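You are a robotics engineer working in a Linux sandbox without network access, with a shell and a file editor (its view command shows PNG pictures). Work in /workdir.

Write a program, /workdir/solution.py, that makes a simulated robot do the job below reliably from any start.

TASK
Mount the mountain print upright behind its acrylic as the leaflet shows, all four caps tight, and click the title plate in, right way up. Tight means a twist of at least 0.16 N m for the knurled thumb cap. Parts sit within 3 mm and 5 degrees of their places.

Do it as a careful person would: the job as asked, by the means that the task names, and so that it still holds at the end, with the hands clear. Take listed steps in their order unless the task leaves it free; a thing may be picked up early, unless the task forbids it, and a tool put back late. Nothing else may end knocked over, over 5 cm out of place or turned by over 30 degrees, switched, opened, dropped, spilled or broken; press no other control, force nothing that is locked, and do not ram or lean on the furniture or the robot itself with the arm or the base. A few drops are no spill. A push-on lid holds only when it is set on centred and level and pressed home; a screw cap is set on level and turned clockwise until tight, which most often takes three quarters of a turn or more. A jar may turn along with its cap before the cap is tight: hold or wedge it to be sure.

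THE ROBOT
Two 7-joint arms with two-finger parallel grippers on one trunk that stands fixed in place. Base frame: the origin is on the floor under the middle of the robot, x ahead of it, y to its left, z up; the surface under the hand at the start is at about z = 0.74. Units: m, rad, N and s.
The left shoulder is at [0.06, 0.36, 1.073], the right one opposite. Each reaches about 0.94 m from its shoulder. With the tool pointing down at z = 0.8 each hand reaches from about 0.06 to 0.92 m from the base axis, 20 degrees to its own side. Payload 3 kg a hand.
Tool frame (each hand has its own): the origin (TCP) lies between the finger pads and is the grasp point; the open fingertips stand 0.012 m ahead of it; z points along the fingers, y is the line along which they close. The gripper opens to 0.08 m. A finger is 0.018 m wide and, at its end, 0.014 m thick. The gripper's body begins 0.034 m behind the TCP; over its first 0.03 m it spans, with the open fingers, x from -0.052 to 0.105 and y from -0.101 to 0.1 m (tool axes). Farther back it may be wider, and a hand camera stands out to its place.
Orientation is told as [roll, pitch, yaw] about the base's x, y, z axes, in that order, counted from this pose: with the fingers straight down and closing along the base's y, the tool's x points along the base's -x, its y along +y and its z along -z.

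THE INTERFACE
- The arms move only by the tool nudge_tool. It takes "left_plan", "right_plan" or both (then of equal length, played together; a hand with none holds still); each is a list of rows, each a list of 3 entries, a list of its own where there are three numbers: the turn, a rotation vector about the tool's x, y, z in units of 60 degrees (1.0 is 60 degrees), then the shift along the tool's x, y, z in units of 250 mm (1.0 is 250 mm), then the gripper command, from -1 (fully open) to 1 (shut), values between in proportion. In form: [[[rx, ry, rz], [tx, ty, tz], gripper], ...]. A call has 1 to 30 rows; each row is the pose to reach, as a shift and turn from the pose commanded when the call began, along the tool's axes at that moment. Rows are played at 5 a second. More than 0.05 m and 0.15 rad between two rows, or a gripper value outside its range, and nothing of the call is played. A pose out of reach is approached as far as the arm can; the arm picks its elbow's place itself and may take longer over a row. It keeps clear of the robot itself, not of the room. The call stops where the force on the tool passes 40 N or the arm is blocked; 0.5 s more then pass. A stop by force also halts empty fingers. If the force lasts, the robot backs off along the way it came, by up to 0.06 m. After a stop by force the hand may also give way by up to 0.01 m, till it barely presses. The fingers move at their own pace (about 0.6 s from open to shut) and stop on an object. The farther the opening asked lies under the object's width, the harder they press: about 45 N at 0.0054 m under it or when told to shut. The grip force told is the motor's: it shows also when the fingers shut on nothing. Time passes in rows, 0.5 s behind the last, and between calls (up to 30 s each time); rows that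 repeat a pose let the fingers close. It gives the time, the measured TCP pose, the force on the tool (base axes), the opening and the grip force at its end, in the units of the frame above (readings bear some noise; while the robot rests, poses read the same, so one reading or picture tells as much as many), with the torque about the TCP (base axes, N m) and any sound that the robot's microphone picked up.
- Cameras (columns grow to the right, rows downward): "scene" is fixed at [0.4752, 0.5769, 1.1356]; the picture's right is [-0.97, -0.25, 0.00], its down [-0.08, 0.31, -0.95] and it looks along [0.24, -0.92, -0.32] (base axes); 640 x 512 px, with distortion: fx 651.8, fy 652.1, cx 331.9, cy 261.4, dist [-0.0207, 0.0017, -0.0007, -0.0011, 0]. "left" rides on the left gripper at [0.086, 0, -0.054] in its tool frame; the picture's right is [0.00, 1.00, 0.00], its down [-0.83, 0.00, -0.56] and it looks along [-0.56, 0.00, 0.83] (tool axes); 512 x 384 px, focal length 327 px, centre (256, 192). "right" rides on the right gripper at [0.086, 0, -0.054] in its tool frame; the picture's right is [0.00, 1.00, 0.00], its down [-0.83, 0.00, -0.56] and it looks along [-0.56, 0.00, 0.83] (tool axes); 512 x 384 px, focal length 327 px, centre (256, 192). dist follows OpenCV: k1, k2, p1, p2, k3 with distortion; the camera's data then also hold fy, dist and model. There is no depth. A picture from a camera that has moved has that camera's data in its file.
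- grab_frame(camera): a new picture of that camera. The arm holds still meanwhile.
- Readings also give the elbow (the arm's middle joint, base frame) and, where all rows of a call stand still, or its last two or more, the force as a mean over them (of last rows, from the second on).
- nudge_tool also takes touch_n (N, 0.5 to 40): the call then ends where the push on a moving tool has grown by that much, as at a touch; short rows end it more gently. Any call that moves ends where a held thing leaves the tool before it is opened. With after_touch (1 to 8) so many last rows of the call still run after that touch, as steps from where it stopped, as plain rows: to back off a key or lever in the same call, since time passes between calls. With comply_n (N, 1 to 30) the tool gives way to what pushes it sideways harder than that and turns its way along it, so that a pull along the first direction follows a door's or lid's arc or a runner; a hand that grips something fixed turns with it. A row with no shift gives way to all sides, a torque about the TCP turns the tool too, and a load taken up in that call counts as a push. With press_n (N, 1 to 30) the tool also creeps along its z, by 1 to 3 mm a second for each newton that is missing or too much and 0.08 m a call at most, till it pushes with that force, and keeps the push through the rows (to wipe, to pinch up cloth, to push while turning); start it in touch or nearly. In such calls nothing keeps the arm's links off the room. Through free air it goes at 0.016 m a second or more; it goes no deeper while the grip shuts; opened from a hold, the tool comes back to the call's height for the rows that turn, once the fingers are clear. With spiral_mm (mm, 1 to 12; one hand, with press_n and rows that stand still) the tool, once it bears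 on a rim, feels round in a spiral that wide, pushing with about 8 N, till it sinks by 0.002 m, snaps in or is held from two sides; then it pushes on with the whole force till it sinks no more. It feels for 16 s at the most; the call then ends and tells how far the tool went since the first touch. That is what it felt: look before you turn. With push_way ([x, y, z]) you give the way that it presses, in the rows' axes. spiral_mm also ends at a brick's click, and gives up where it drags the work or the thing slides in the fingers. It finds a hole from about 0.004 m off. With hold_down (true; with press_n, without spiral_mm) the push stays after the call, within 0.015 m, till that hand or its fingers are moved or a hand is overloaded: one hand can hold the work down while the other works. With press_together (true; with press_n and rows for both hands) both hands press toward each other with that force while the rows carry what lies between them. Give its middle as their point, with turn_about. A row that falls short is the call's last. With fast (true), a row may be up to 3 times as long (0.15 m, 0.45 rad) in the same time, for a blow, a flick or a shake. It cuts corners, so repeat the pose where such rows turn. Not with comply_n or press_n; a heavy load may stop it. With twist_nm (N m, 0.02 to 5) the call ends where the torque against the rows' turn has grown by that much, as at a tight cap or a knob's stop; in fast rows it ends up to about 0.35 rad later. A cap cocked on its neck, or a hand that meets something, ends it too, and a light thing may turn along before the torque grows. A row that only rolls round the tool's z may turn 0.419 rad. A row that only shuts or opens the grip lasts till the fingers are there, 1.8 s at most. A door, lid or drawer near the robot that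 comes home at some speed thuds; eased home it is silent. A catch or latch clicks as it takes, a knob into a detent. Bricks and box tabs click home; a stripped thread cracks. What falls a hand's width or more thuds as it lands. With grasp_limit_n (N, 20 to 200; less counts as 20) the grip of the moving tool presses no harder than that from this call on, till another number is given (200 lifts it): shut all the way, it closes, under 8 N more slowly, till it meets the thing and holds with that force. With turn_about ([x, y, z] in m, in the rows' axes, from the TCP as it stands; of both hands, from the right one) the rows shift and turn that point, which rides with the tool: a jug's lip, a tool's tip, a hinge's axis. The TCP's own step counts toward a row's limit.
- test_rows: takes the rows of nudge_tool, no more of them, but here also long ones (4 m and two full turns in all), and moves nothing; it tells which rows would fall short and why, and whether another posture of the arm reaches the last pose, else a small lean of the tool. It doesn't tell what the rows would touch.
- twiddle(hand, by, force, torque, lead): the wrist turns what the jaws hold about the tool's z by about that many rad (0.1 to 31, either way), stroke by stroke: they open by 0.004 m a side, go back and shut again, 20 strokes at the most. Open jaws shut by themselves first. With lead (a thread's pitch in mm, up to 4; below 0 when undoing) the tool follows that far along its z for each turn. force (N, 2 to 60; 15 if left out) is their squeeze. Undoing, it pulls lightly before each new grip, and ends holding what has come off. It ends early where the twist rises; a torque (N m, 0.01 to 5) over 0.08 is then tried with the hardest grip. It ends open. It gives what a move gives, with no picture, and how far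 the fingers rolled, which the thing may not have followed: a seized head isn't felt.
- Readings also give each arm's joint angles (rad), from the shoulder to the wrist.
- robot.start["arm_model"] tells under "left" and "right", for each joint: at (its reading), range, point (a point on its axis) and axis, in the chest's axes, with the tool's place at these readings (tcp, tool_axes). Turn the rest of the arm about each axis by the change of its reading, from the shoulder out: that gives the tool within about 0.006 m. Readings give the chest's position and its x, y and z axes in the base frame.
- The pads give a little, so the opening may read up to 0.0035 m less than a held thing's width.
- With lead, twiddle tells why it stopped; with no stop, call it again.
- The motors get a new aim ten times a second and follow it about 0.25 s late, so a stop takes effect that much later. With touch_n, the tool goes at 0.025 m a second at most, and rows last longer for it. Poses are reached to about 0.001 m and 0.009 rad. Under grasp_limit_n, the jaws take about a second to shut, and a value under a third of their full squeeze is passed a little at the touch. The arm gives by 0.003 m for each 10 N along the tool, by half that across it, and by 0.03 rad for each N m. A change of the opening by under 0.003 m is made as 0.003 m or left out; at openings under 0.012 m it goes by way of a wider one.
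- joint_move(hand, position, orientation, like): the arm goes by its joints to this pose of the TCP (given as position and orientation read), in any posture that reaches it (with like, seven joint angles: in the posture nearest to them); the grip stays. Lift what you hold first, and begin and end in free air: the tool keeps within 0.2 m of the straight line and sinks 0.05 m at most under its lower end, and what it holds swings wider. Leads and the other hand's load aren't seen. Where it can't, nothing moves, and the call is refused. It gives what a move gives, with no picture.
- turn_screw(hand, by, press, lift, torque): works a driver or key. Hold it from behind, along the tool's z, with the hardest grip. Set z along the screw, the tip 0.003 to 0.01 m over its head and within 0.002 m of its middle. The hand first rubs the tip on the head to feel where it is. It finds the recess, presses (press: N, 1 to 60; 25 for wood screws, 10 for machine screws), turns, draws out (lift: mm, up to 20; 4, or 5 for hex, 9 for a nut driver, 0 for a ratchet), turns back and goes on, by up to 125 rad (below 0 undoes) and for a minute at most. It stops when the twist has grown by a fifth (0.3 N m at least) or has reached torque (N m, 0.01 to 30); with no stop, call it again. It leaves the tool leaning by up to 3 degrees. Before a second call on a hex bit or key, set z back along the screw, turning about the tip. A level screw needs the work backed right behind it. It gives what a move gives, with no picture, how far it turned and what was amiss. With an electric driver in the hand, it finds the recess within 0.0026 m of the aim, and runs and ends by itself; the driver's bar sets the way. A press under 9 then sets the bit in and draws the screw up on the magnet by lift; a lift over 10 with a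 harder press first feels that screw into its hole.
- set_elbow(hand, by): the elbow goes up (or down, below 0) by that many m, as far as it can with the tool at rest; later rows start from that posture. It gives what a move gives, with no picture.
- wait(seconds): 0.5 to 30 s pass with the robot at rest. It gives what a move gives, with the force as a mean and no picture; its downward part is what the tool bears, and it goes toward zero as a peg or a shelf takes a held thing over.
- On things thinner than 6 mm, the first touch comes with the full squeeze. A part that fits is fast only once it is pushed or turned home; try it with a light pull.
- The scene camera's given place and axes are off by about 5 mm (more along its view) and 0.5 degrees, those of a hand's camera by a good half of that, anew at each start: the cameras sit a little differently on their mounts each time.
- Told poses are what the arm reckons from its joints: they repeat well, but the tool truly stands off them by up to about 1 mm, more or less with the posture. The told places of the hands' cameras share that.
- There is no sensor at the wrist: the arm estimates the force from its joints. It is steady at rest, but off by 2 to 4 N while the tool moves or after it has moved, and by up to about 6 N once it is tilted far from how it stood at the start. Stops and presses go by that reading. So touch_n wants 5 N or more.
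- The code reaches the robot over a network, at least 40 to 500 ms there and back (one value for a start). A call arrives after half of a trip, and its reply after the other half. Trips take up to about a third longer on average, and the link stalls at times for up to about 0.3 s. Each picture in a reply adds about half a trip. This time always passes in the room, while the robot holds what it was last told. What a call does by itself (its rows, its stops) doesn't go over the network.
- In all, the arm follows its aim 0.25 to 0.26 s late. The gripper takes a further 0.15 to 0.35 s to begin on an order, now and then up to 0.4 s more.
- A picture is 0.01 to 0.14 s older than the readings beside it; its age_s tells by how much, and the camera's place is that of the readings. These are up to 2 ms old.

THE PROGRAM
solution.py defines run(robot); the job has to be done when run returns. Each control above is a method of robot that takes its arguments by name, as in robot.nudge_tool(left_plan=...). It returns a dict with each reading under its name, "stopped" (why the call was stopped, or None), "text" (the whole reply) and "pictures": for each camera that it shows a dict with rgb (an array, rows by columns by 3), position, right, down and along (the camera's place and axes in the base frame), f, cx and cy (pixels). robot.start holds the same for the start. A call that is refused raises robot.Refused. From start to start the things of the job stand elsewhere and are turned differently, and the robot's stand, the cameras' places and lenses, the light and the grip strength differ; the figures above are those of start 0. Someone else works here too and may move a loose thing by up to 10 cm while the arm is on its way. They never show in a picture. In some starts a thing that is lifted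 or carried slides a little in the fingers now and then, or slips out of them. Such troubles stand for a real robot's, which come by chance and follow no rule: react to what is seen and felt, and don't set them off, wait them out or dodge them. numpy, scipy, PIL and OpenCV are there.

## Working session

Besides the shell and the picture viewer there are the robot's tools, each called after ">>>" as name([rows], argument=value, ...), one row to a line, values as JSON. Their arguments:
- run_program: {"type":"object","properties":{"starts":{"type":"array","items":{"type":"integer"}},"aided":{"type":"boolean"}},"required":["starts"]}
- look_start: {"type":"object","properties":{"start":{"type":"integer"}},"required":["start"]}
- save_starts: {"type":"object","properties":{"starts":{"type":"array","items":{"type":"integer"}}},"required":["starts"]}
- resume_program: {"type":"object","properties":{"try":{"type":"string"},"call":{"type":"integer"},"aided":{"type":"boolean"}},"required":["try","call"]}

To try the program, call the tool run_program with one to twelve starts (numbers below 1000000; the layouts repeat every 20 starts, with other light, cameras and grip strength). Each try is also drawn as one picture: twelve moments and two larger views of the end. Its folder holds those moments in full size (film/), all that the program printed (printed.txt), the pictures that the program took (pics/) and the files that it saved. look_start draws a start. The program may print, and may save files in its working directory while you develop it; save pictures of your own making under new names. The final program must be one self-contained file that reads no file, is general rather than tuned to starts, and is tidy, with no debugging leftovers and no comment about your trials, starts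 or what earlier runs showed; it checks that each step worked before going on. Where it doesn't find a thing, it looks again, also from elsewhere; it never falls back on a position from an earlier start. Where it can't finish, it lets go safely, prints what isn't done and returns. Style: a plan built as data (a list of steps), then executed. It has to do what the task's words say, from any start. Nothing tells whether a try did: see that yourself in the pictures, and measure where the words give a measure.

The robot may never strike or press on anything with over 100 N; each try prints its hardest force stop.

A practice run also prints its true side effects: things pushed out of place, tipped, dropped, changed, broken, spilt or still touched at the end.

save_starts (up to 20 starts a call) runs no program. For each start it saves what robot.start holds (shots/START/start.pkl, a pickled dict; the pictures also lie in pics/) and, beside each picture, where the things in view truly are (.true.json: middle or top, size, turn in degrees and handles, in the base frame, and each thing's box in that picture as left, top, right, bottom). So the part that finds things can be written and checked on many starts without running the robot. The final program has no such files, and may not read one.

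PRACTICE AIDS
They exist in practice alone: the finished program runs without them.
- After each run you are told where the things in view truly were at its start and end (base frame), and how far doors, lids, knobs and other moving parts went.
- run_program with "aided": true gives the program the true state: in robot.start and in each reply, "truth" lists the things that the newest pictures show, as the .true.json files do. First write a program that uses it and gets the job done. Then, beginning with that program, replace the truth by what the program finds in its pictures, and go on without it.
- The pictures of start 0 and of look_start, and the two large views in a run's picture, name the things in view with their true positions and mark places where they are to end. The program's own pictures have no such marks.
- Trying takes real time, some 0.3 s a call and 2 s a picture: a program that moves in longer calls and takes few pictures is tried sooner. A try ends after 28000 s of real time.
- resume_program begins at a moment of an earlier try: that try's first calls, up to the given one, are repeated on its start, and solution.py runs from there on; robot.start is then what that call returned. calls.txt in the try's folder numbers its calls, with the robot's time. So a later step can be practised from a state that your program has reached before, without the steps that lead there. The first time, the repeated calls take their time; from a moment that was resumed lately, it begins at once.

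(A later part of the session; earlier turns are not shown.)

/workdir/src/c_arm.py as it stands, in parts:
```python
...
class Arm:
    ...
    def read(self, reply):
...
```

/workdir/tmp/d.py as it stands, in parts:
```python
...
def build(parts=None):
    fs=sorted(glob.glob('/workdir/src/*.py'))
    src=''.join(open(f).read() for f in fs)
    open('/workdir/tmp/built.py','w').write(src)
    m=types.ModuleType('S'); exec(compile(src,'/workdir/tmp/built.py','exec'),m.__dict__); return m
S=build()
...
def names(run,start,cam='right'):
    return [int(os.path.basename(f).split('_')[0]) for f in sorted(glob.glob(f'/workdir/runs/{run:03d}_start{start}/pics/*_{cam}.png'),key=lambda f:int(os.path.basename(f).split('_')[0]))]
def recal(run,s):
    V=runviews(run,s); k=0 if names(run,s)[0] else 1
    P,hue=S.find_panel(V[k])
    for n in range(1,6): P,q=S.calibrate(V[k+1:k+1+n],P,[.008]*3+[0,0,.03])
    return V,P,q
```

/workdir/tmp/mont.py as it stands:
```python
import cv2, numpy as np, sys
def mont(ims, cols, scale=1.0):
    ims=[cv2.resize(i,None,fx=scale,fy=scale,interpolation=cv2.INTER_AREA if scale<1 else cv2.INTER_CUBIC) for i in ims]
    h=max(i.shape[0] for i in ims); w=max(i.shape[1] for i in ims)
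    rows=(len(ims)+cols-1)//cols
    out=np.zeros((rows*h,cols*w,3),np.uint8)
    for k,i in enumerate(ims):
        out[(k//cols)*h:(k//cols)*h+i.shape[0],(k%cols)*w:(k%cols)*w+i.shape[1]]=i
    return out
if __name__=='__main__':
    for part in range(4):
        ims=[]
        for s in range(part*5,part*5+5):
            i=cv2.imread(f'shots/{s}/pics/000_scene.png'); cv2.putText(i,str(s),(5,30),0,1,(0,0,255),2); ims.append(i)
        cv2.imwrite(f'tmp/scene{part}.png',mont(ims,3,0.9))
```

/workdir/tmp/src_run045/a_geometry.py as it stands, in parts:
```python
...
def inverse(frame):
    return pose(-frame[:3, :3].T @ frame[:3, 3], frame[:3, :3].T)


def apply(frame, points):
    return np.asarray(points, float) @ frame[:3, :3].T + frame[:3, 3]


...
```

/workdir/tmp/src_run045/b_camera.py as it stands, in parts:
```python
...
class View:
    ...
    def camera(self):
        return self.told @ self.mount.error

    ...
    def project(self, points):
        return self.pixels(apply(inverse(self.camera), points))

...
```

>>> run_program(starts=[82,87,88,90,91,94,95,99,80,92,96,98])

```text
start 82: the program ran to its end; ended at 1606 s after 561 calls; force stops 0; side effects: none; picture: runs/045_start82/film.png
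truly, at the start (base frame, m): spacer barrel middle [0.561, 0.038, 0.759], turned 176.0 degrees; spacer barrel middle [0.729, -0.166, 0.759], turned 126.0 degrees; spacer barrel middle [0.529, -0.143, 0.75], turned -172.0 degrees; spacer barrel middle [0.666, 0.087, 0.759], turned -52.0 degrees; mountain print middle [0.755, -0.037, 0.775], turned -90.0 degrees; acrylic cover middle [0.755, -0.617, 0.775], turned -90.0 degrees; knurled thumb cap middle [0.613, -0.522, 0.755], turned 129.0 degrees; knurled thumb cap middle [0.595, -0.587, 0.755], turned -90.0 degrees; knurled thumb cap middle [0.595, -0.647, 0.755], turned -90.0 degrees; knurled thumb cap middle [0.595, -0.707, 0.755], turned -90.0 degrees; title plate middle [0.57, -0.327, 0.759], turned -90.0 degrees; standoff job board middle [0.705, -0.327, 0.757], turned -90.0 degrees; studded oak panel middle [0.725, -0.327, 0.775], turned -90.0 degrees
truly, at the end (base frame, m): spacer barrel middle [0.684, -0.248, 0.777], turned 127.0 degrees; spacer barrel middle [0.804, -0.248, 0.777], turned 126.0 degrees; spacer barrel middle [0.684, -0.408, 0.777], turned -83.0 degrees; mountain print middle [0.743, -0.327, 0.788], turned -90.0 degrees; acrylic cover middle [0.743, -0.327, 0.791], turned -90.0 degrees; knurled thumb cap middle [0.804, -0.248, 0.799], turned 146.0 degrees; knurled thumb cap middle [0.804, -0.408, 0.799], turned -80.0 degrees; knurled thumb cap middle [0.684, -0.248, 0.799], turned -54.0 degrees; knurled thumb cap middle [0.684, -0.408, 0.799], turned -72.0 degrees; title plate middle [0.639, -0.328, 0.768], turned -90.0 degrees; studded oak panel middle [0.724, -0.328, 0.775], turned -90.0 degrees; standoff job board middle [0.705, -0.327, 0.757], turned -90.0 degrees
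The frame is assembled.

start 87: the program ran to its end; ended at 1545 s after 542 calls; force stops 0; side effects: none; picture: runs/045_start87/film.png
truly, at the start (base frame, m): spacer barrel middle [0.656, -0.179, 0.759], turned -76.0 degrees; spacer barrel middle [0.492, -0.099, 0.759], turned 5.0 degrees; spacer barrel middle [0.538, -0.193, 0.759], turned -39.0 degrees; spacer barrel middle [0.518, 0.084, 0.759], turned -45.0 degrees; mountain print middle [0.705, -0.037, 0.775], turned -90.0 degrees; acrylic cover middle [0.705, -0.617, 0.775], turned -90.0 degrees; knurled thumb cap middle [0.545, -0.527, 0.755], turned -90.0 degrees; knurled thumb cap middle [0.537, -0.6, 0.755], turned -179.0 degrees; knurled thumb cap middle [0.545, -0.647, 0.755], turned -90.0 degrees; knurled thumb cap middle [0.545, -0.707, 0.755], turned -90.0 degrees; title plate middle [0.52, -0.327, 0.759], turned -90.0 degrees; studded oak panel middle [0.675, -0.327, 0.775], turned -90.0 degrees; standoff job board middle [0.655, -0.327, 0.757], turned -90.0 degrees
truly, at the end (base frame, m): spacer barrel middle [0.754, -0.247, 0.777], turned -90.0 degrees; spacer barrel middle [0.635, -0.247, 0.777], turned -9.0 degrees; spacer barrel middle [0.634, -0.407, 0.777], turned -90.0 degrees; mountain print middle [0.695, -0.326, 0.788], turned -90.0 degrees; acrylic cover middle [0.695, -0.326, 0.791], turned -90.0 degrees; knurled thumb cap middle [0.754, -0.247, 0.799], turned -69.0 degrees; knurled thumb cap middle [0.755, -0.407, 0.799], turned -160.0 degrees; knurled thumb cap middle [0.634, -0.247, 0.799], turned -54.0 degrees; knurled thumb cap middle [0.635, -0.407, 0.799], turned -72.0 degrees; title plate middle [0.59, -0.327, 0.768], turned -90.0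 degrees; studded oak panel middle [0.675, -0.327, 0.775], turned -90.0 degrees; standoff job board middle [0.655, -0.327, 0.757], turned -90.0 degrees
The frame is assembled.

start 88: the program ran to its end; ended at 1568 s after 563 calls; force stops 0; side effects: none; picture: runs/045_start88/film.png
truly, at the start (base frame, m): spacer barrel middle [0.465, -0.179, 0.748], turned -81.0 degrees; spacer barrel middle [0.603, -0.263, 0.759], turned 32.0 degrees; spacer barrel middle [0.476, 0.007, 0.75], turned -135.0 degrees; spacer barrel middle [0.589, -0.172, 0.759], turned -125.0 degrees; mountain print middle [0.705, -0.137, 0.775], turned -90.0 degrees; acrylic cover middle [0.705, -0.717, 0.775], turned -90.0 degrees; knurled thumb cap middle [0.545, -0.627, 0.755], turned -90.0 degrees; knurled thumb cap middle [0.548, -0.668, 0.755], turned 99.0 degrees; knurled thumb cap middle [0.545, -0.747, 0.755], turned -90.0 degrees; knurled thumb cap middle [0.531, -0.804, 0.755], turned -79.0 degrees; title plate middle [0.52, -0.427, 0.759], turned -90.0 degrees; standoff job board middle [0.655, -0.427, 0.757], turned -90.0 degrees; studded oak panel middle [0.675, -0.427, 0.775], turned -90.0 degrees
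truly, at the end (base frame, m): spacer barrel middle [0.634, -0.349, 0.777], turned 23.0 degrees; spacer barrel middle [0.753, -0.349, 0.777], turned 5.0 degrees; spacer barrel middle [0.634, -0.509, 0.777], turned 165.0 degrees; mountain print middle [0.694, -0.428, 0.788], turned -90.0 degrees; acrylic cover middle [0.694, -0.428, 0.791], turned -90.0 degrees; knurled thumb cap middle [0.754, -0.349, 0.799], turned -71.0 degrees; knurled thumb cap middle [0.754, -0.509, 0.799], turned 103.0 degrees; knurled thumb cap middle [0.634, -0.349, 0.799], turned -55.0 degrees; knurled thumb cap middle [0.634, -0.509, 0.799], turned -61.0 degrees; title plate middle [0.589, -0.429, 0.768], turned -90.0 degrees; studded oak panel middle [0.674, -0.429, 0.775], turned -90.0 degrees; standoff job board middle [0.655, -0.428, 0.757], turned -90.0 degrees
The frame is assembled.

start 90: the program ran to its end; ended at 1631 s after 664 calls; force stops 0; side effects: none; picture: runs/045_start90/film.png
truly, at the start (base frame, m): spacer barrel middle [0.496, -0.008, 0.759], turned 82.0 degrees; spacer barrel middle [0.618, -0.239, 0.759], turned 105.0 degrees; spacer barrel middle [0.614, 0.076, 0.748], turned 8.0 degrees; spacer barrel middle [0.492, -0.471, 0.759], turned 41.0 degrees; mountain print middle [0.705, -0.087, 0.775], turned -90.0 degrees; acrylic cover middle [0.705, -0.667, 0.775], turned -90.0 degrees; knurled thumb cap middle [0.545, -0.577, 0.755], turned -90.0 degrees; knurled thumb cap middle [0.545, -0.637, 0.755], turned -90.0 degrees; knurled thumb cap middle [0.533, -0.689, 0.755], turned 0.0 degrees; knurled thumb cap middle [0.545, -0.757, 0.755], turned -90.0 degrees; title plate middle [0.543, -0.367, 0.756], turned 88.0 degrees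; standoff job board middle [0.655, -0.377, 0.757], turned -90.0 degrees; studded oak panel middle [0.675, -0.377, 0.775], turned -90.0 degrees
truly, at the end (base frame, m): spacer barrel middle [0.636, -0.296, 0.777], turned 40.0 degrees; spacer barrel middle [0.755, -0.296, 0.777], turned 98.0 degrees; spacer barrel middle [0.636, -0.457, 0.777], turned -25.0 degrees; mountain print middle [0.696, -0.375, 0.788], turned -90.0 degrees; acrylic cover middle [0.696, -0.375, 0.791], turned -90.0 degrees; knurled thumb cap middle [0.756, -0.296, 0.799], turned -70.0 degrees; knurled thumb cap middle [0.756, -0.456, 0.799], turned -86.0 degrees; knurled thumb cap middle [0.636, -0.296, 0.799], turned 34.0 degrees; knurled thumb cap middle [0.636, -0.456, 0.799], turned -71.0 degrees; title plate middle [0.591, -0.376, 0.768], turned -90.0 degrees; studded oak panel middle [0.676, -0.376, 0.775], turned -90.0 degrees; standoff job board middle [0.655, -0.377, 0.757], turned -90.0 degrees
The frame is assembled.

start 91: the program ran to its end; ended at 1554 s after 638 calls; force stops 0; side effects: none; picture: runs/045_start91/film.png
truly, at the start (base frame, m): spacer barrel middle [0.503, 0.003, 0.759], turned 4.0 degrees; spacer barrel middle [0.618, -0.065, 0.759], turned 157.0 degrees; spacer barrel middle [0.656, -0.211, 0.759], turned -46.0 degrees; spacer barrel middle [0.473, -0.253, 0.748], turned -89.0 degrees; mountain print middle [0.705, -0.087, 0.775], turned -90.0 degrees; acrylic cover middle [0.705, -0.667, 0.775], turned -90.0 degrees; knurled thumb cap middle [0.545, -0.577, 0.755], turned -90.0 degrees; knurled thumb cap middle [0.535, -0.647, 0.755], turned -53.0 degrees; knurled thumb cap middle [0.545, -0.697, 0.755], turned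 -90.0 degrees; knurled thumb cap middle [0.545, -0.757, 0.755], turned -90.0 degrees; title plate middle [0.52, -0.377, 0.759], turned -90.0 degrees; standoff job board middle [0.655, -0.377, 0.757], turned -90.0 degrees; studded oak panel middle [0.675, -0.377, 0.775], turned -90.0 degrees
truly, at the end (base frame, m): spacer barrel middle [0.632, -0.298, 0.777], turned -26.0 degrees; spacer barrel middle [0.752, -0.299, 0.777], turned -52.0 degrees; spacer barrel middle [0.632, -0.459, 0.777], turned 85.0 degrees; mountain print middle [0.693, -0.378, 0.788], turned -90.0 degrees; acrylic cover middle [0.693, -0.378, 0.791], turned -90.0 degrees; knurled thumb cap middle [0.753, -0.299, 0.799], turned -72.0 degrees; knurled thumb cap middle [0.752, -0.459, 0.799], turned -36.0 degrees; knurled thumb cap middle [0.633, -0.299, 0.799], turned -58.0 degrees; knurled thumb cap middle [0.632, -0.459, 0.799], turned -99.0 degrees; title plate middle [0.588, -0.379, 0.768], turned -90.0 degrees; studded oak panel middle [0.673, -0.379, 0.775], turned -90.0 degrees; standoff job board middle [0.654, -0.378, 0.757], turned -90.0 degrees
The frame is assembled.

start 94: the program ran to its end; ended at 1467 s after 541 calls; force stops 0; side effects: none; picture: runs/045_start94/film.png
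truly, at the start (base frame, m): spacer barrel middle [0.491, 0.067, 0.759], turned 166.0 degrees; spacer barrel middle [0.558, -0.148, 0.759], turned 138.0 degrees; spacer barrel middle [0.802, -0.055, 0.759], turned 166.0 degrees; spacer barrel middle [0.601, -0.081, 0.759], turned 35.0 degrees; mountain print middle [0.705, -0.037, 0.775], turned -90.0 degrees; acrylic cover middle [0.705, -0.617, 0.775], turned -90.0 degrees; knurled thumb cap middle [0.527, -0.509, 0.755], turned -69.0 degrees; knurled thumb cap middle [0.545, -0.587, 0.755], turned -90.0 degrees; knurled thumb cap middle [0.545, -0.647, 0.755], turned -90.0 degrees; knurled thumb cap middle [0.545, -0.707, 0.755], turned -90.0 degrees; title plate middle [0.52, -0.327, 0.759], turned -90.0 degrees; studded oak panel middle [0.675, -0.327, 0.775], turned -90.0 degrees; standoff job board middle [0.655, -0.327, 0.757], turned -90.0 degrees
truly, at the end (base frame, m): spacer barrel middle [0.634, -0.406, 0.777], turned 111.0 degrees; spacer barrel middle [0.753, -0.246, 0.777], turned 152.0 degrees; spacer barrel middle [0.634, -0.246, 0.777], turned 19.0 degrees; mountain print middle [0.695, -0.325, 0.788], turned -90.0 degrees; acrylic cover middle [0.695, -0.326, 0.791], turned -90.0 degrees; knurled thumb cap middle [0.754, -0.246, 0.799], turned -53.0 degrees; knurled thumb cap middle [0.754, -0.406, 0.799], turned -91.0 degrees; knurled thumb cap middle [0.634, -0.246, 0.799], turned -60.0 degrees; knurled thumb cap middle [0.634, -0.406, 0.799], turned -77.0 degrees; title plate middle [0.589, -0.326, 0.768], turned -90.0 degrees; studded oak panel middle [0.674, -0.326, 0.775], turned -90.0 degrees; standoff job board middle [0.654, -0.327, 0.757], turned -90.0 degrees
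The frame is assembled.

start 95: the program ran to its end; ended at 1744 s after 625 calls; force stops 0; side effects: none; picture: runs/045_start95/film.png
truly, at the start (base frame, m): spacer barrel middle [0.55, -0.077, 0.759], turned 79.0 degrees; spacer barrel middle [0.684, -0.22, 0.759], turned 34.0 degrees; spacer barrel middle [0.58, -0.037, 0.759], turned 39.0 degrees; spacer barrel middle [0.536, -0.278, 0.759], turned -122.0 degrees; mountain print middle [0.705, -0.087, 0.775], turned -90.0 degrees; acrylic cover middle [0.705, -0.667, 0.775], turned -90.0 degrees; knurled thumb cap middle [0.545, -0.577, 0.755], turned -90.0 degrees; knurled thumb cap middle [0.545, -0.637, 0.755], turned -90.0 degrees; knurled thumb cap middle [0.545, -0.697, 0.755], turned -90.0 degrees; knurled thumb cap middle [0.543, -0.745, 0.755], turned 22.0 degrees; title plate middle [0.52, -0.377, 0.759], turned -90.0 degrees; standoff job board middle [0.655, -0.377, 0.757], turned -90.0 degrees; studded oak panel middle [0.675, -0.377, 0.775], turned -90.0 degrees
truly, at the end (base frame, m): spacer barrel middle [0.632, -0.301, 0.777], turned 57.0 degrees; spacer barrel middle [0.751, -0.301, 0.777], turned 23.0 degrees; spacer barrel middle [0.631, -0.461, 0.777], turned -7.0 degrees; mountain print middle [0.692, -0.379, 0.788], turned -90.0 degrees; acrylic cover middle [0.692, -0.379, 0.791], turned -90.0 degrees; knurled thumb cap middle [0.752, -0.3, 0.799], turned -69.0 degrees; knurled thumb cap middle [0.752, -0.46, 0.799], turned -84.0 degrees; knurled thumb cap middle [0.632, -0.3, 0.799], turned -55.0 degrees; knurled thumb cap middle [0.632, -0.46, 0.799], turned 39.0 degrees; title plate middle [0.587, -0.38, 0.768], turned -90.0 degrees; studded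 oak panel middle [0.672, -0.38, 0.775], turned -90.0 degrees; standoff job board middle [0.653, -0.379, 0.757], turned -90.0 degrees
The frame is assembled.

start 99: the program ran to its end; ended at 1559 s after 546 calls; force stops 0; side effects: none; picture: runs/045_start99/film.png
truly, at the start (base frame, m): spacer barrel middle [0.755, 0.087, 0.759], turned -158.0 degrees; spacer barrel middle [0.624, 0.019, 0.759], turned 88.0 degrees; spacer barrel middle [0.628, 0.067, 0.759], turned -124.0 degrees; spacer barrel middle [0.758, -0.15, 0.759], turned -52.0 degrees; mountain print middle [0.805, -0.037, 0.775], turned -90.0 degrees; acrylic cover middle [0.805, -0.617, 0.775], turned -90.0 degrees; knurled thumb cap middle [0.645, -0.527, 0.755], turned -90.0 degrees; knurled thumb cap middle [0.645, -0.587, 0.755], turned -90.0 degrees; knurled thumb cap middle [0.645, -0.647, 0.755], turned -90.0 degrees; knurled thumb cap middle [0.645, -0.707, 0.755], turned -90.0 degrees; title plate middle [0.62, -0.327, 0.759], turned -90.0 degrees; standoff job board middle [0.755, -0.327, 0.757], turned -90.0 degrees
truly, at the end (base frame, m): spacer barrel middle [0.732, -0.405, 0.777], turned 171.0 degrees; spacer barrel middle [0.733, -0.245, 0.777], turned -143.0 degrees; spacer barrel middle [0.852, -0.246, 0.777], turned -67.0 degrees; mountain print middle [0.793, -0.325, 0.788], turned -90.0 degrees; acrylic cover middle [0.793, -0.326, 0.791], turned -90.0 degrees; knurled thumb cap middle [0.853, -0.246, 0.799], turned -84.0 degrees; knurled thumb cap middle [0.852, -0.406, 0.799], turned -76.0 degrees; knurled thumb cap middle [0.733, -0.246, 0.799], turned -70.0 degrees; knurled thumb cap middle [0.732, -0.406, 0.799], turned -72.0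 degrees; title plate middle [0.688, -0.326, 0.768], turned -90.0 degrees; standoff job board middle [0.753, -0.327, 0.757], turned -90.0 degrees; studded oak panel middle [0.773, -0.326, 0.775], turned -90.0 degrees
The frame is assembled.

start 80: the program ran to its end; ended at 1469 s after 582 calls; force stops 0; side effects: none; picture: runs/045_start80/film.png
truly, at the start (base frame, m): spacer barrel middle [0.741, -0.169, 0.759], turned -26.0 degrees; spacer barrel middle [0.663, -0.078, 0.759], turned 93.0 degrees; spacer barrel middle [0.709, 0.099, 0.759], turned -94.0 degrees; spacer barrel middle [0.77, 0.069, 0.759], turned 142.0 degrees; mountain print middle [0.805, -0.037, 0.775], turned -90.0 degrees; acrylic cover middle [0.805, -0.617, 0.775], turned -90.0 degrees; knurled thumb cap middle [0.645, -0.527, 0.755], turned -90.0 degrees; knurled thumb cap middle [0.629, -0.576, 0.755], turned 91.0 degrees; knurled thumb cap middle [0.645, -0.647, 0.755], turned -90.0 degrees; knurled thumb cap middle [0.645, -0.707, 0.755], turned -90.0 degrees; title plate middle [0.604, -0.377, 0.752], turned 1.0 degrees
truly, at the end (base frame, m): spacer barrel middle [0.854, -0.248, 0.777], turned -39.0 degrees; spacer barrel middle [0.733, -0.408, 0.777], turned -139.0 degrees; spacer barrel middle [0.733, -0.248, 0.777], turned 127.0 degrees; mountain print middle [0.794, -0.328, 0.788], turned -90.0 degrees; acrylic cover middle [0.794, -0.328, 0.791], turned -90.0 degrees; knurled thumb cap middle [0.854, -0.248, 0.799], turned -68.0 degrees; knurled thumb cap middle [0.853, -0.408, 0.799], turned 95.0 degrees; knurled thumb cap middle [0.734, -0.248, 0.799], turned -70.0 degrees; knurled thumb cap middle [0.733, -0.408, 0.799], turned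 -73.0 degrees; title plate middle [0.689, -0.328, 0.768], turned -90.0 degrees; standoff job board middle [0.754, -0.327, 0.757], turned -90.0 degrees; studded oak panel middle [0.774, -0.328, 0.775], turned -90.0 degrees
The frame is assembled.

start 92: the program ran to its end; ended at 1554 s after 584 calls; force stops 0; side effects: none; picture: runs/045_start92/film.png
truly, at the start (base frame, m): spacer barrel middle [0.713, 0.005, 0.759], turned -63.0 degrees; spacer barrel middle [0.683, -0.181, 0.759], turned 97.0 degrees; spacer barrel middle [0.752, 0.119, 0.748], turned -177.0 degrees; spacer barrel middle [0.634, 0.065, 0.759], turned -162.0 degrees; mountain print middle [0.805, -0.037, 0.775], turned -90.0 degrees; acrylic cover middle [0.805, -0.617, 0.775], turned -90.0 degrees; knurled thumb cap middle [0.639, -0.513, 0.755], turned 161.0 degrees; knurled thumb cap middle [0.645, -0.587, 0.755], turned -90.0 degrees; knurled thumb cap middle [0.639, -0.633, 0.755], turned -60.0 degrees; knurled thumb cap middle [0.645, -0.707, 0.755], turned -90.0 degrees; title plate middle [0.62, -0.327, 0.759], turned -90.0 degrees
truly, at the end (base frame, m): spacer barrel middle [0.855, -0.246, 0.777], turned 83.0 degrees; spacer barrel middle [0.734, -0.405, 0.777], turned 68.0 degrees; spacer barrel middle [0.735, -0.245, 0.777], turned 165.0 degrees; mountain print middle [0.795, -0.325, 0.788], turned -90.0 degrees; acrylic cover middle [0.794, -0.326, 0.791], turned -91.0 degrees; knurled thumb cap middle [0.855, -0.246, 0.799], turned 165.0 degrees; knurled thumb cap middle [0.854, -0.406, 0.799], turned -86.0 degrees; knurled thumb cap middle [0.735, -0.246, 0.799], turned -56.0 degrees; knurled thumb cap middle [0.734, -0.406, 0.799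], turned -74.0 degrees; title plate middle [0.689, -0.325, 0.768], turned -90.0 degrees; standoff job board middle [0.754, -0.326, 0.757], turned -90.0 degrees; studded oak panel middle [0.774, -0.326, 0.775], turned -90.0 degrees
The frame is assembled.

start 96: the program ran to its end; ended at 1732 s after 590 calls; force stops 0; side effects: none; picture: runs/045_start96/film.png
truly, at the start (base frame, m): spacer barrel middle [0.647, -0.104, 0.759], turned 43.0 degrees; spacer barrel middle [0.54, 0.116, 0.75], turned -129.0 degrees; spacer barrel middle [0.638, 0.115, 0.75], turned -52.0 degrees; spacer barrel middle [0.853, -0.063, 0.759], turned -149.0 degrees; mountain print middle [0.755, -0.037, 0.775], turned -90.0 degrees; acrylic cover middle [0.755, -0.617, 0.775], turned -90.0 degrees; knurled thumb cap middle [0.595, -0.527, 0.755], turned -90.0 degrees; knurled thumb cap middle [0.595, -0.587, 0.755], turned -90.0 degrees; knurled thumb cap middle [0.577, -0.658, 0.755], turned -102.0 degrees; knurled thumb cap middle [0.595, -0.707, 0.755], turned -90.0 degrees; title plate middle [0.557, -0.396, 0.753], turned -149.0 degrees; standoff job board middle [0.705, -0.327, 0.757], turned -90.0 degrees; studded oak panel middle [0.725, -0.327, 0.775], turned -90.0 degrees
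truly, at the end (base frame, m): spacer barrel middle [0.683, -0.407, 0.777], turned -171.0 degrees; spacer barrel middle [0.684, -0.247, 0.777], turned -85.0 degrees; spacer barrel middle [0.803, -0.247, 0.777], turned -164.0 degrees; mountain print middle [0.744, -0.326, 0.788], turned -90.0 degrees; acrylic cover middle [0.744, -0.327, 0.791], turned -90.0 degrees; knurled thumb cap middle [0.804, -0.247, 0.799], turned -13.0 degrees; knurled thumb cap middle [0.804, -0.407, 0.799], turned -84.0 degrees; knurled thumb cap middle [0.684, -0.246, 0.799], turned -69.0 degrees; knurled thumb cap middle [0.684, -0.406, 0.799], turned -75.0 degrees; title plate middle [0.639, -0.326, 0.768], turned -90.0 degrees; standoff job board middle [0.704, -0.327, 0.757], turned -90.0 degrees; studded oak panel middle [0.724, -0.327, 0.775], turned -90.0 degrees
The frame is assembled.

start 98: the program ran to its end; ended at 1419 s after 557 calls; force stops 0; side effects: none; picture: runs/045_start98/film.png
truly, at the start (base frame, m): spacer barrel middle [0.85, -0.046, 0.759], turned -153.0 degrees; spacer barrel middle [0.526, -0.096, 0.75], turned -97.0 degrees; spacer barrel middle [0.543, 0.053, 0.759], turned -131.0 degrees; spacer barrel middle [0.825, -0.156, 0.759], turned -141.0 degrees; mountain print middle [0.755, -0.037, 0.775], turned -90.0 degrees; acrylic cover middle [0.755, -0.617, 0.775], turned -90.0 degrees; knurled thumb cap middle [0.595, -0.527, 0.755], turned -90.0 degrees; knurled thumb cap middle [0.595, -0.587, 0.755], turned -90.0 degrees; knurled thumb cap middle [0.595, -0.647, 0.755], turned -90.0 degrees; knurled thumb cap middle [0.595, -0.707, 0.755], turned -90.0 degrees; title plate middle [0.559, -0.386, 0.753], turned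 -177.0 degrees; standoff job board middle [0.705, -0.327, 0.757], turned -90.0 degrees; studded oak panel middle [0.725, -0.327, 0.775], turned -90.0 degrees
truly, at the end (base frame, m): spacer barrel middle [0.687, -0.245, 0.777], turned -112.0 degrees; spacer barrel middle [0.686, -0.405, 0.777], turned -175.0 degrees; spacer barrel middle [0.805, -0.245, 0.777], turned -141.0 degrees; mountain print middle [0.747, -0.325, 0.788], turned -90.0 degrees; acrylic cover middle [0.747, -0.325, 0.791], turned -90.0 degrees; knurled thumb cap middle [0.806, -0.245, 0.799], turned -85.0 degrees; knurled thumb cap middle [0.806, -0.405, 0.799], turned -80.0 degrees; knurled thumb cap middle [0.686, -0.246, 0.799], turned -56.0 degrees; knurled thumb cap middle [0.686, -0.406, 0.799], turned -74.0 degrees; title plate middle [0.641, -0.326, 0.768], turned -90.0 degrees; standoff job board middle [0.705, -0.326, 0.757], turned -90.0 degrees; studded oak panel middle [0.726, -0.326, 0.775], turned -90.0 degrees
The frame is assembled.
```

```bash
cd /workdir; ls runs/045_start92 | head; tail -5 runs/045_start92/calls.txt; grep -c . runs/045_start*/calls.txt; grep -il "left the tool" runs/045_start*/calls.txt; grep -h DROPPED runs/044_start*/log.txt | grep cap
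```

```text
calls.txt
film
film.png
pics
printed.txt
solution.py
580 1548.3 s nudge_tool
581 1548.5 s grab_frame
582 1550.0 s nudge_tool
583 1552.7 s joint_move
584 1554.2 s joint_move
runs/045_start80/calls.txt:582
runs/045_start82/calls.txt:561
runs/045_start87/calls.txt:542
runs/045_start88/calls.txt:563
runs/045_start90/calls.txt:664
runs/045_start91/calls.txt:638
runs/045_start92/calls.txt:584
runs/045_start94/calls.txt:541
runs/045_start95/calls.txt:625
runs/045_start96/calls.txt:590
runs/045_start98/calls.txt:557
runs/045_start99/calls.txt:546
DROPPED cap 10 22 ([-0.025, -0.065, 0.033], -81.0, 0)
DROPPED cap 6 20 ([-0.054, -0.269, -0.011], -93.0, 0)
DROPPED cap 11 28 ([-0.085, -0.186, -0.011], -72.0, 0)
DROPPED cap 5 10 ([-0.054, -0.141, -0.011], 23.0, 180)
DROPPED cap 15 22 ([0.028, 0.016, 0.032], -79.0, 0)
DROPPED cap 9 21 ([-0.055, -0.19, -0.012], 107.0, 0)
DROPPED cap 15 28 ([-0.079, -0.138, -0.012], 49.0, 180)
DROPPED cap 4 17 ([-0.062, 0.11, 0.006], 10.0, 180)
DROPPED cap 10 22 ([-0.035, -0.056, 0.032], -54.0, 0)
DROPPED cap 10 20 ([-0.014, -0.186, -0.012], -88.0, 0)
DROPPED cap 20 28 ([-0.083, -0.009, 0.006], -127.0, 180)
DROPPED cap 7 17 ([-0.066, 0.024, 0.012], 101.0, 84)
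DROPPED cap 5 22 ([-0.055, -0.19, -0.014], -1.0, 0)
DROPPED cap 8 19 ([-0.039, -0.168, -0.014], -131.0, 0)
DROPPED cap 13 25 ([-0.079, -0.091, 0.004], -64.0, 0)
DROPPED cap 9 20 ([-0.084, -0.227, -0.014], -75.0, 0)
DROPPED cap 8 22 ([-0.07, -0.068, 0.006], -165.0, 180)
DROPPED cap 7 18 ([-0.04, -0.183, -0.012], -83.0, 0)
DROPPED cap 5 9 ([-0.046, 0.095, 0.032], 118.0, 180)
DROPPED cap 13 20 ([-0.062, -0.152, -0.012], -90.0, 0)
DROPPED cap 8 22 ([-0.049, -0.174, -0.012], 5.0, 0)
DROPPED cap 7 18 ([-0.029, -0.169, -0.012], -80.0, 0)
DROPPED cap 7 25 ([-0.101, -0.195, -0.012], -80.0, 0)
DROPPED cap 6 20 ([-0.102, -0.277, -0.012], -77.0, 0)
DROPPED cap 10 22 ([-0.021, -0.054, 0.033], -81.0, 0)
DROPPED cap 8 18 ([-0.076, -0.143, -0.005], -17.0, 90)
DROPPED cap 10 28 ([-0.075, -0.143, -0.005], -17.0, 90)
DROPPED cap 9 22 ([-0.138, -0.274, -0.012], -179.0, 0)
DROPPED cap 12 20 ([0.017, -0.148, -0.012], -69.0, 0)
DROPPED cap 20 28 ([-0.087, -0.026, 0.006], -129.0, 180)
DROPPED cap 7 16 ([-0.06, 0.142, -0.012], 104.0, 0)
```

View /workdir/runs/045_start92/film.png

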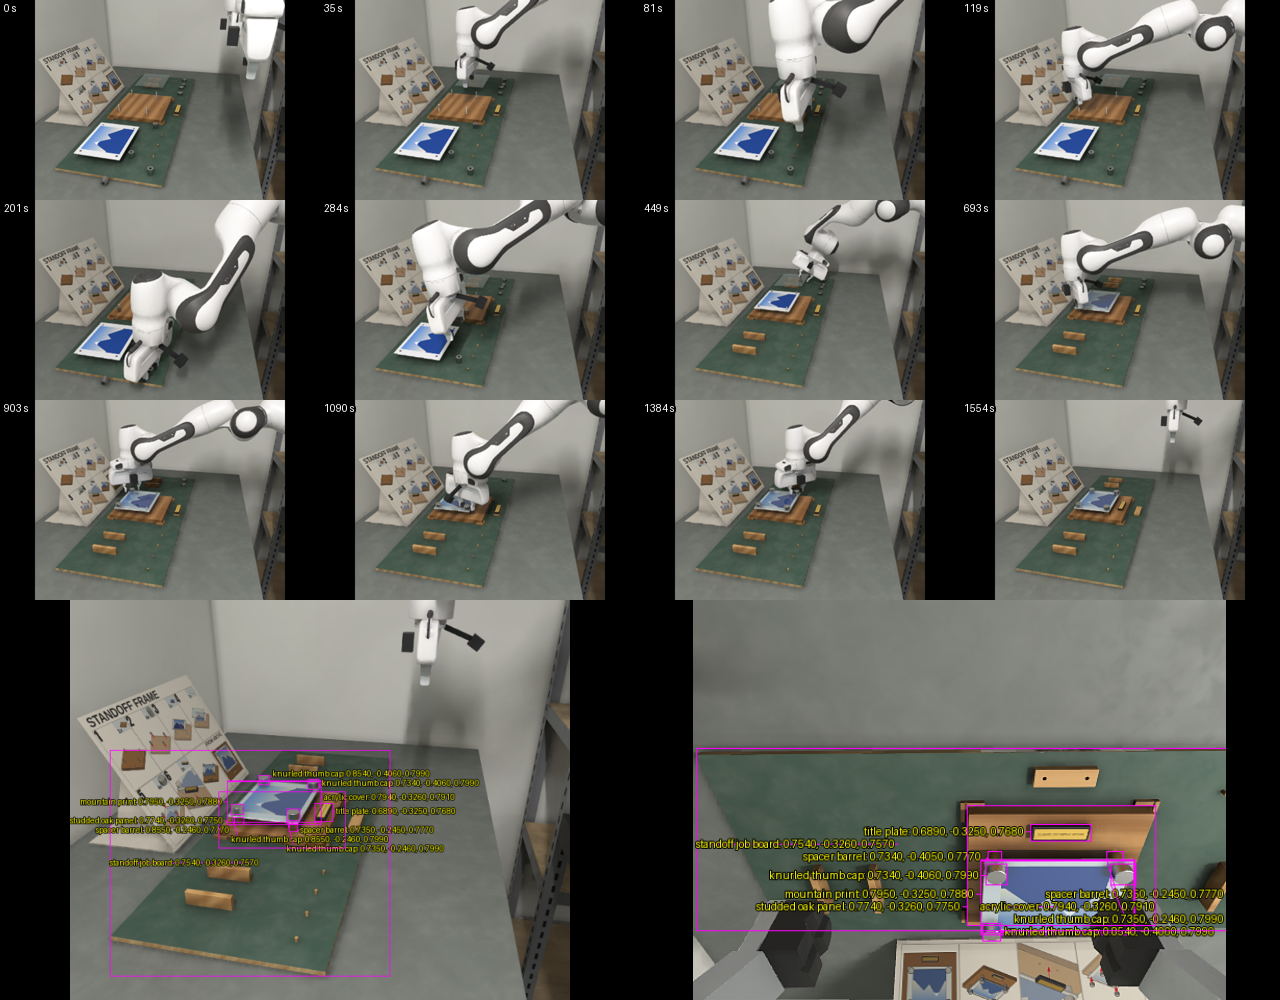

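```bash
cd /workdir && cat tmp/v.py; cat tmp/d.py | head -60; for s in 1 3 5 7 10 14 17 19; do echo "== $s $(ls runs/044_start$s/pics/*.png | wc -l)"; grep -n -E "DROPPED cap|##.*cap|FAILED" runs/044_start$s/log.txt | cut -c1-110; done; ls runs/044_start7/pics | head -8
```

```text
import cv2,sys,glob,os
from mont import mont
# usage: v.py run cols scale rot cam [ids or a:b index slice]  env CROP=x0,y0,x1,y1
rs=sys.argv[1].split("_"); run=glob.glob(f"/workdir/runs/{int(rs[0]):03d}_"+("start"+rs[1] if len(rs)>1 else "*"))[0]; cols=int(sys.argv[2]); sc=float(sys.argv[3]); ro=int(sys.argv[4]); cam=sys.argv[5]
fs=sorted(glob.glob(f'{run}/pics/*_{cam}.png' if cam!='any' else f'{run}/pics/*.png'),key=lambda f:int(os.path.basename(f).split('_')[0]))
sel=[]
for a in sys.argv[6:]:
    if ':' in a:
        x=[int(v) if v else None for v in a.split(':')]; sel+=fs[slice(*x)]
    else: sel+=[f for f in fs if int(os.path.basename(f).split('_')[0])==int(a)]
ims=[]
for f in sel:
    i=cv2.imread(f)
    if ro and 'scene' not in f: i=cv2.rotate(i,cv2.ROTATE_180)
    if os.environ.get('CROP'):
        x0,y0,x1,y1=map(int,os.environ['CROP'].split(',')); i=i[y0:y1,x0:x1].copy()
    cv2.putText(i,os.path.basename(f)[:-4],(3,12),0,0.4,(0,0,255),1); ims.append(i)
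cv2.imwrite('/workdir/tmp/a.png',mont(ims,cols,sc))
import sys,glob,json,os,numpy as np,cv2,types
from mont import mont
np.set_printoptions(precision=4,suppress=True,linewidth=200)
def build(parts=None):
    fs=sorted(glob.glob('/workdir/src/*.py'))
    src=''.join(open(f).read() for f in fs)
    open('/workdir/tmp/built.py','w').write(src)
    m=types.ModuleType('S'); exec(compile(src,'/workdir/tmp/built.py','exec'),m.__dict__); return m
S=build()
def pic(f):
    j=json.load(open(f[:-4]+'.json')); j['rgb']=cv2.imread(f)[:,:,::-1].copy(); return j
def pics(run,start,cam='right'):
    fs=sorted(glob.glob(f'/workdir/runs/{run:03d}_start{start}/pics/*_{cam}.png'),key=lambda f:int(os.path.basename(f).split('_')[0]))
    return [pic(f) for f in fs]
def things(s):
    seen={}
    for c in ['scene','left','right']:
        for t in json.load(open(f'/workdir/shots/{s%20}/pics/000_{c}.true.json'))['things']: seen[(t['name'],tuple(t['centre']))]=t
    return list(seen.values())
def origin(s):
    ac=[t for t in things(s) if t['name'].startswith('acry')][0]['centre']
    return np.array([ac[0]-0.05,ac[1]+0.29,0])
def draw(v,items,sc=2,box=None):
    im=cv2.resize(np.clip(v.rgb[:,:,::-1],0,255).astype(np.uint8),None,fx=sc,fy=sc,interpolation=cv2.INTER_CUBIC)
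    allp=[]
    for frame,fn in items:
        ol=fn(S.apply(S.inverse(frame),v.camera[:3,3])); px=v.project(S.apply(frame,ol[:,:3])); allp.append(px)
        for p,ok in zip(px,v.shows(px)):
            if ok: cv2.circle(im,tuple(np.rint((p+0.5)*sc-0.5).astype(int)),1,(0,0,255),-1)
    if box:
        c=np.clip(np.vstack(allp).mean(0),box,[512-box,384-box]).astype(int)
        im=im[(c[1]-box)*sc:(c[1]+box)*sc,(c[0]-box)*sc:(c[0]+box)*sc]
    return im
def calibrated(run,s,sl=slice(8,None)):
    m=S.Mount(); V=[S.View(p,m,0.08) for p in pics(run,s)]
    C=V[sl]
    if s==0: C=C[:-1]
    P=S.pose(origin(s)+[0.02,0,0.766])
    told=[S.inverse(v.told) for v in C]
    x,q=S.solve(C,lambda x,i:S.inverse(S.varied(np.eye(4),x[:6]))@told[i]@S.varied(P,x[6:]),[.004]*3+[.008]*3+[.01]*3+[0,0,.03],S.panel_outline,(14,8,4,3,2,2))
    m.error=S.varied(np.eye(4),x[:6])
    return V,S.varied(P,x[6:]),q
def runviews(run,s,cam='right',m=None):
    m=m or S.Mount(); P=pics(run,s,cam); return [S.View(p,m,0.08) for p in P]
def names(run,start,cam='right'):
    return [int(os.path.basename(f).split('_')[0]) for f in sorted(glob.glob(f'/workdir/runs/{run:03d}_start{start}/pics/*_{cam}.png'),key=lambda f:int(os.path.basename(f).split('_')[0]))]
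def recal(run,s):
    V=runviews(run,s); k=0 if names(run,s)[0] else 1
    P,hue=S.find_panel(V[k])
    for n in range(1,6): P,q=S.calibrate(V[k+1:k+1+n],P,[.008]*3+[0,0,.03])
    return V,P,q
== 1 222
135:## screw a cap tight on the top left stud 822.4
138:DROPPED cap 10 22 ([-0.025, -0.065, 0.033], -81.0, 0)
144:## screw a cap tight on the top right stud 910.9
147:DROPPED cap 6 20 ([-0.054, -0.269, -0.011], -93.0, 0)
157:## screw a cap tight on the bottom left stud 1033.4
160:DROPPED cap 11 28 ([-0.085, -0.186, -0.011], -72.0, 0)
176:## screw a cap tight on the bottom right stud 1181.1
179:DROPPED cap 5 10 ([-0.054, -0.141, -0.011], 23.0, 180)
225:FAILED the cap did not go onto its stud
== 3 160
84:## screw a cap tight on the top left stud 699.1
87:DROPPED cap 8 22 ([-0.049, -0.174, -0.012], 5.0, 0)
93:## screw a cap tight on the top right stud 779.8
96:DROPPED cap 7 18 ([-0.029, -0.169, -0.012], -80.0, 0)
102:## screw a cap tight on the bottom left stud 863.1
105:DROPPED cap 7 25 ([-0.101, -0.195, -0.012], -80.0, 0)
111:## screw a cap tight on the bottom right stud 946.6
114:DROPPED cap 6 20 ([-0.102, -0.277, -0.012], -77.0, 0)
== 5 151
77:## screw a cap tight on the top left stud 777.0
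80:DROPPED cap 10 22 ([-0.021, -0.054, 0.033], -81.0, 0)
86:## screw a cap tight on the top right stud 880.0
89:DROPPED cap 8 18 ([-0.076, -0.143, -0.005], -17.0, 90)
96:## screw a cap tight on the bottom left stud 991.8
99:DROPPED cap 10 28 ([-0.075, -0.143, -0.005], -17.0, 90)
105:## screw a cap tight on the bottom right stud 1099.0
107:FAILED no loose cap was found
== 7 213
79:## screw a cap tight on the top left stud 602.0
82:DROPPED cap 9 22 ([-0.138, -0.274, -0.012], -179.0, 0)
88:## screw a cap tight on the top right stud 684.7
91:DROPPED cap 12 20 ([0.017, -0.148, -0.012], -69.0, 0)
97:## screw a cap tight on the bottom left stud 766.1
100:DROPPED cap 20 28 ([-0.087, -0.026, 0.006], -129.0, 180)
142:FAILED the cap did not go onto its stud
144:## screw a cap tight on the bottom right stud 1243.2
148:DROPPED cap 7 16 ([-0.06, 0.142, -0.012], 104.0, 0)
175:FAILED no loose cap was found
== 10 219
80:## screw a cap tight on the top left stud 778.6
83:DROPPED cap 15 22 ([0.028, 0.016, 0.032], -79.0, 0)
89:## screw a cap tight on the top right stud 886.0
92:DROPPED cap 9 21 ([-0.055, -0.19, -0.012], 107.0, 0)
99:## screw a cap tight on the bottom left stud 1001.1
102:DROPPED cap 15 28 ([-0.079, -0.138, -0.012], 49.0, 180)
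146:FAILED the cap did not go onto its stud
147:## screw a cap tight on the bottom right stud 1618.0
150:DROPPED cap 4 17 ([-0.062, 0.11, 0.006], 10.0, 180)
194:FAILED the cap did not go onto its stud
203:FAILED no loose title was found
== 14 207
77:## screw a cap tight on the top left stud 610.9
80:DROPPED cap 10 22 ([-0.035, -0.056, 0.032], -54.0, 0)
88:## screw a cap tight on the top right stud 706.6
91:DROPPED cap 10 20 ([-0.014, -0.186, -0.012], -88.0, 0)
97:## screw a cap tight on the bottom left stud 795.9
100:DROPPED cap 20 28 ([-0.083, -0.009, 0.006], -127.0, 180)
150:FAILED the cap did not go onto its stud
151:## screw a cap tight on the bottom right stud 1341.4
154:DROPPED cap 7 17 ([-0.066, 0.024, 0.012], 101.0, 84)
161:FAILED no loose cap was found
== 17 154
56:FAILED no loose barrel was found
73:## screw a cap tight on the top left stud 738.9
76:DROPPED cap 5 22 ([-0.055, -0.19, -0.014], -1.0, 0)
83:## screw a cap tight on the top right stud 836.2
86:DROPPED cap 8 19 ([-0.039, -0.168, -0.014], -131.0, 0)
93:## screw a cap tight on the bottom left stud 932.4
96:DROPPED cap 13 25 ([-0.079, -0.091, 0.004], -64.0, 0)
102:## screw a cap tight on the bottom right stud 1029.6
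105:DROPPED cap 9 20 ([-0.084, -0.227, -0.014], -75.0, 0)
== 19 186
79:## screw a cap tight on the top left stud 741.8
82:DROPPED cap 8 22 ([-0.07, -0.068, 0.006], -165.0, 180)
126:FAILED the cap did not go onto its stud
127:## screw a cap tight on the top right stud 1336.3
130:DROPPED cap 7 18 ([-0.04, -0.183, -0.012], -83.0, 0)
136:## screw a cap tight on the bottom left stud 1432.6
139:DROPPED cap 5 9 ([-0.046, 0.095, 0.032], 118.0, 180)
146:## screw a cap tight on the bottom right stud 1551.1
149:DROPPED cap 13 20 ([-0.062, -0.152, -0.012], -90.0, 0)
000_left.json
000_left.png
000_right.json
000_right.png
000_scene.json
000_scene.png
006_right.json
006_right.png
```

```bash
cd /workdir && export PYTHONPATH=$PYTHONPATH:tmp && cat > tmp/f1.py <<'EOF'
from d import *
# crops of flipped / side caps from run 044
cases=[(1,(-0.054,-0.141,-0.011),1181,1300),(5,(-0.076,-0.143,-0.005),880,2000),(7,(-0.087,-0.026,0.006),766,860),(10,(-0.079,-0.138,-0.012),1001,1100),(14,(-0.066,0.024,0.012),1341,2000),(19,(-0.046,0.095,0.032),1432,2000)]
ims=[]
for s,p,t0,t1 in cases:
    V,P,q=recal(44,s); N=names(44,s)
    T={int(l.split()[0]):float(l.split()[1]) for l in open(f'runs/044_start{s}/calls.txt')}
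    pt=S.apply(P,p); got=[]
    for v,n in zip(V,N):
        t=T.get(n,0)
        if not t0+25<t<t1: continue
        px=v.project(pt); d=np.linalg.norm(v.camera[:3,3]-pt)
        if 30<px[0]<482 and 30<px[1]<354 and S.apply(S.inverse(v.camera),pt)[2]>0: got.append((n,d,v,px))
    print(s,[(n,round(d,2)) for n,d,_,_ in got])
    got=got[:7]
    for k in range(7):
        if k<len(got):
            n,d,v,px=got[k]; c=np.clip(px,45,[467,339]).astype(int)
            im=cv2.resize(v.rgb[c[1]-45:c[1]+45,c[0]-45:c[0]+45,::-1].astype(np.uint8),None,fx=2,fy=2,interpolation=cv2.INTER_CUBIC)
            cv2.putText(im,f'{s}:{n} {d:.2f}',(3,12),0,0.4,(0,0,255),1)
        else: im=np.zeros((180,180,3),np.uint8)
        ims.append(im)
cv2.imwrite('tmp/a.png',mont(ims,7,1))
EOF
python3 - <<'EOF'
import re
s=open('/workdir/tmp/d.py').read()
if 'S.debug' not in s:
    s=s.replace("S=build()\n","S=build()\nS.debug=lambda *a:None\n"); open('/workdir/tmp/d.py','w').write(s)
EOF
python3 tmp/f1.py
```

```text
1 [(793, np.float64(0.25)), (796, np.float64(0.18)), (802, np.float64(0.33)), (805, np.float64(0.33)), (808, np.float64(0.25)), (811, np.float64(0.18)), (833, np.float64(0.33)), (837, np.float64(0.33)), (840, np.float64(0.23))]
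5 [(487, np.float64(0.27)), (490, np.float64(0.32)), (493, np.float64(0.32)), (496, np.float64(0.24)), (522, np.float64(0.32)), (525, np.float64(0.32)), (528, np.float64(0.25)), (550, np.float64(0.24)), (553, np.float64(0.32)), (556, np.float64(0.32)), (586, np.float64(0.32)), (589, np.float64(0.32)), (608, np.float64(0.16)), (614, np.float64(0.26)), (617, np.float64(0.32)), (620, np.float64(0.32)), (623, np.float64(0.21)), (627, np.float64(0.15)), (650, np.float64(0.32)), (653, np.float64(0.32)), (656, np.float64(0.37)), (659, np.float64(0.3)), (662, np.float64(0.33)), (684, np.float64(0.39)), (687, np.float64(0.46)), (696, np.float64(0.29)), (707, np.float64(0.32)), (710, np.float64(0.32)), (714, np.float64(0.28)), (743, np.float64(0.3))]
7 [(557, np.float64(0.27)), (560, np.float64(0.29)), (590, np.float64(0.27)), (593, np.float64(0.29))]
10 [(579, np.float64(0.25)), (582, np.float64(0.32)), (585, np.float64(0.33)), (588, np.float64(0.2)), (593, np.float64(0.15)), (618, np.float64(0.32))]
14 [(827, np.float64(0.27)), (830, np.float64(0.28)), (848, np.float64(0.14)), (866, np.float64(0.27)), (869, np.float64(0.28)), (887, np.float64(0.13)), (893, np.float64(0.24)), (895, np.float64(0.27)), (898, np.float64(0.28)), (907, np.float64(0.34)), (910, np.float64(0.33)), (913, np.float64(0.27)), (944, np.float64(0.24)), (955, np.float64(0.27)), (958, np.float64(0.28)), (961, np.float64(0.24)), (965, np.float64(0.15)), (969, np.float64(0.2)), (984, np.float64(0.13)), (990, np.float64(0.25)), (993, np.float64(0.27)), (996, np.float64(0.28)), (999, np.float64(0.2)), (1003, np.float64(0.17)), (1007, np.float64(0.15)), (1011, np.float64(0.16)), (1019, np.float64(0.14)), (1037, np.float64(0.27)), (1040, np.float64(0.28)), (1055, np.float64(0.31)), (1063, np.float64(0.14)), (1079, np.float64(0.27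)), (1082, np.float64(0.28)), (1105, np.float64(0.14))]
19 [(824, np.float64(0.27)), (827, np.float64(0.27)), (857, np.float64(0.27)), (860, np.float64(0.27)), (864, np.float64(0.18)), (879, np.float64(0.11)), (885, np.float64(0.22)), (888, np.float64(0.27)), (891, np.float64(0.27)), (909, np.float64(0.12)), (923, np.float64(0.27)), (926, np.float64(0.27)), (954, np.float64(0.27)), (957, np.float64(0.27)), (970, np.float64(0.27)), (973, np.float64(0.27)), (1011, np.float64(0.27)), (1014, np.float64(0.27)), (1040, np.float64(0.19))]
```

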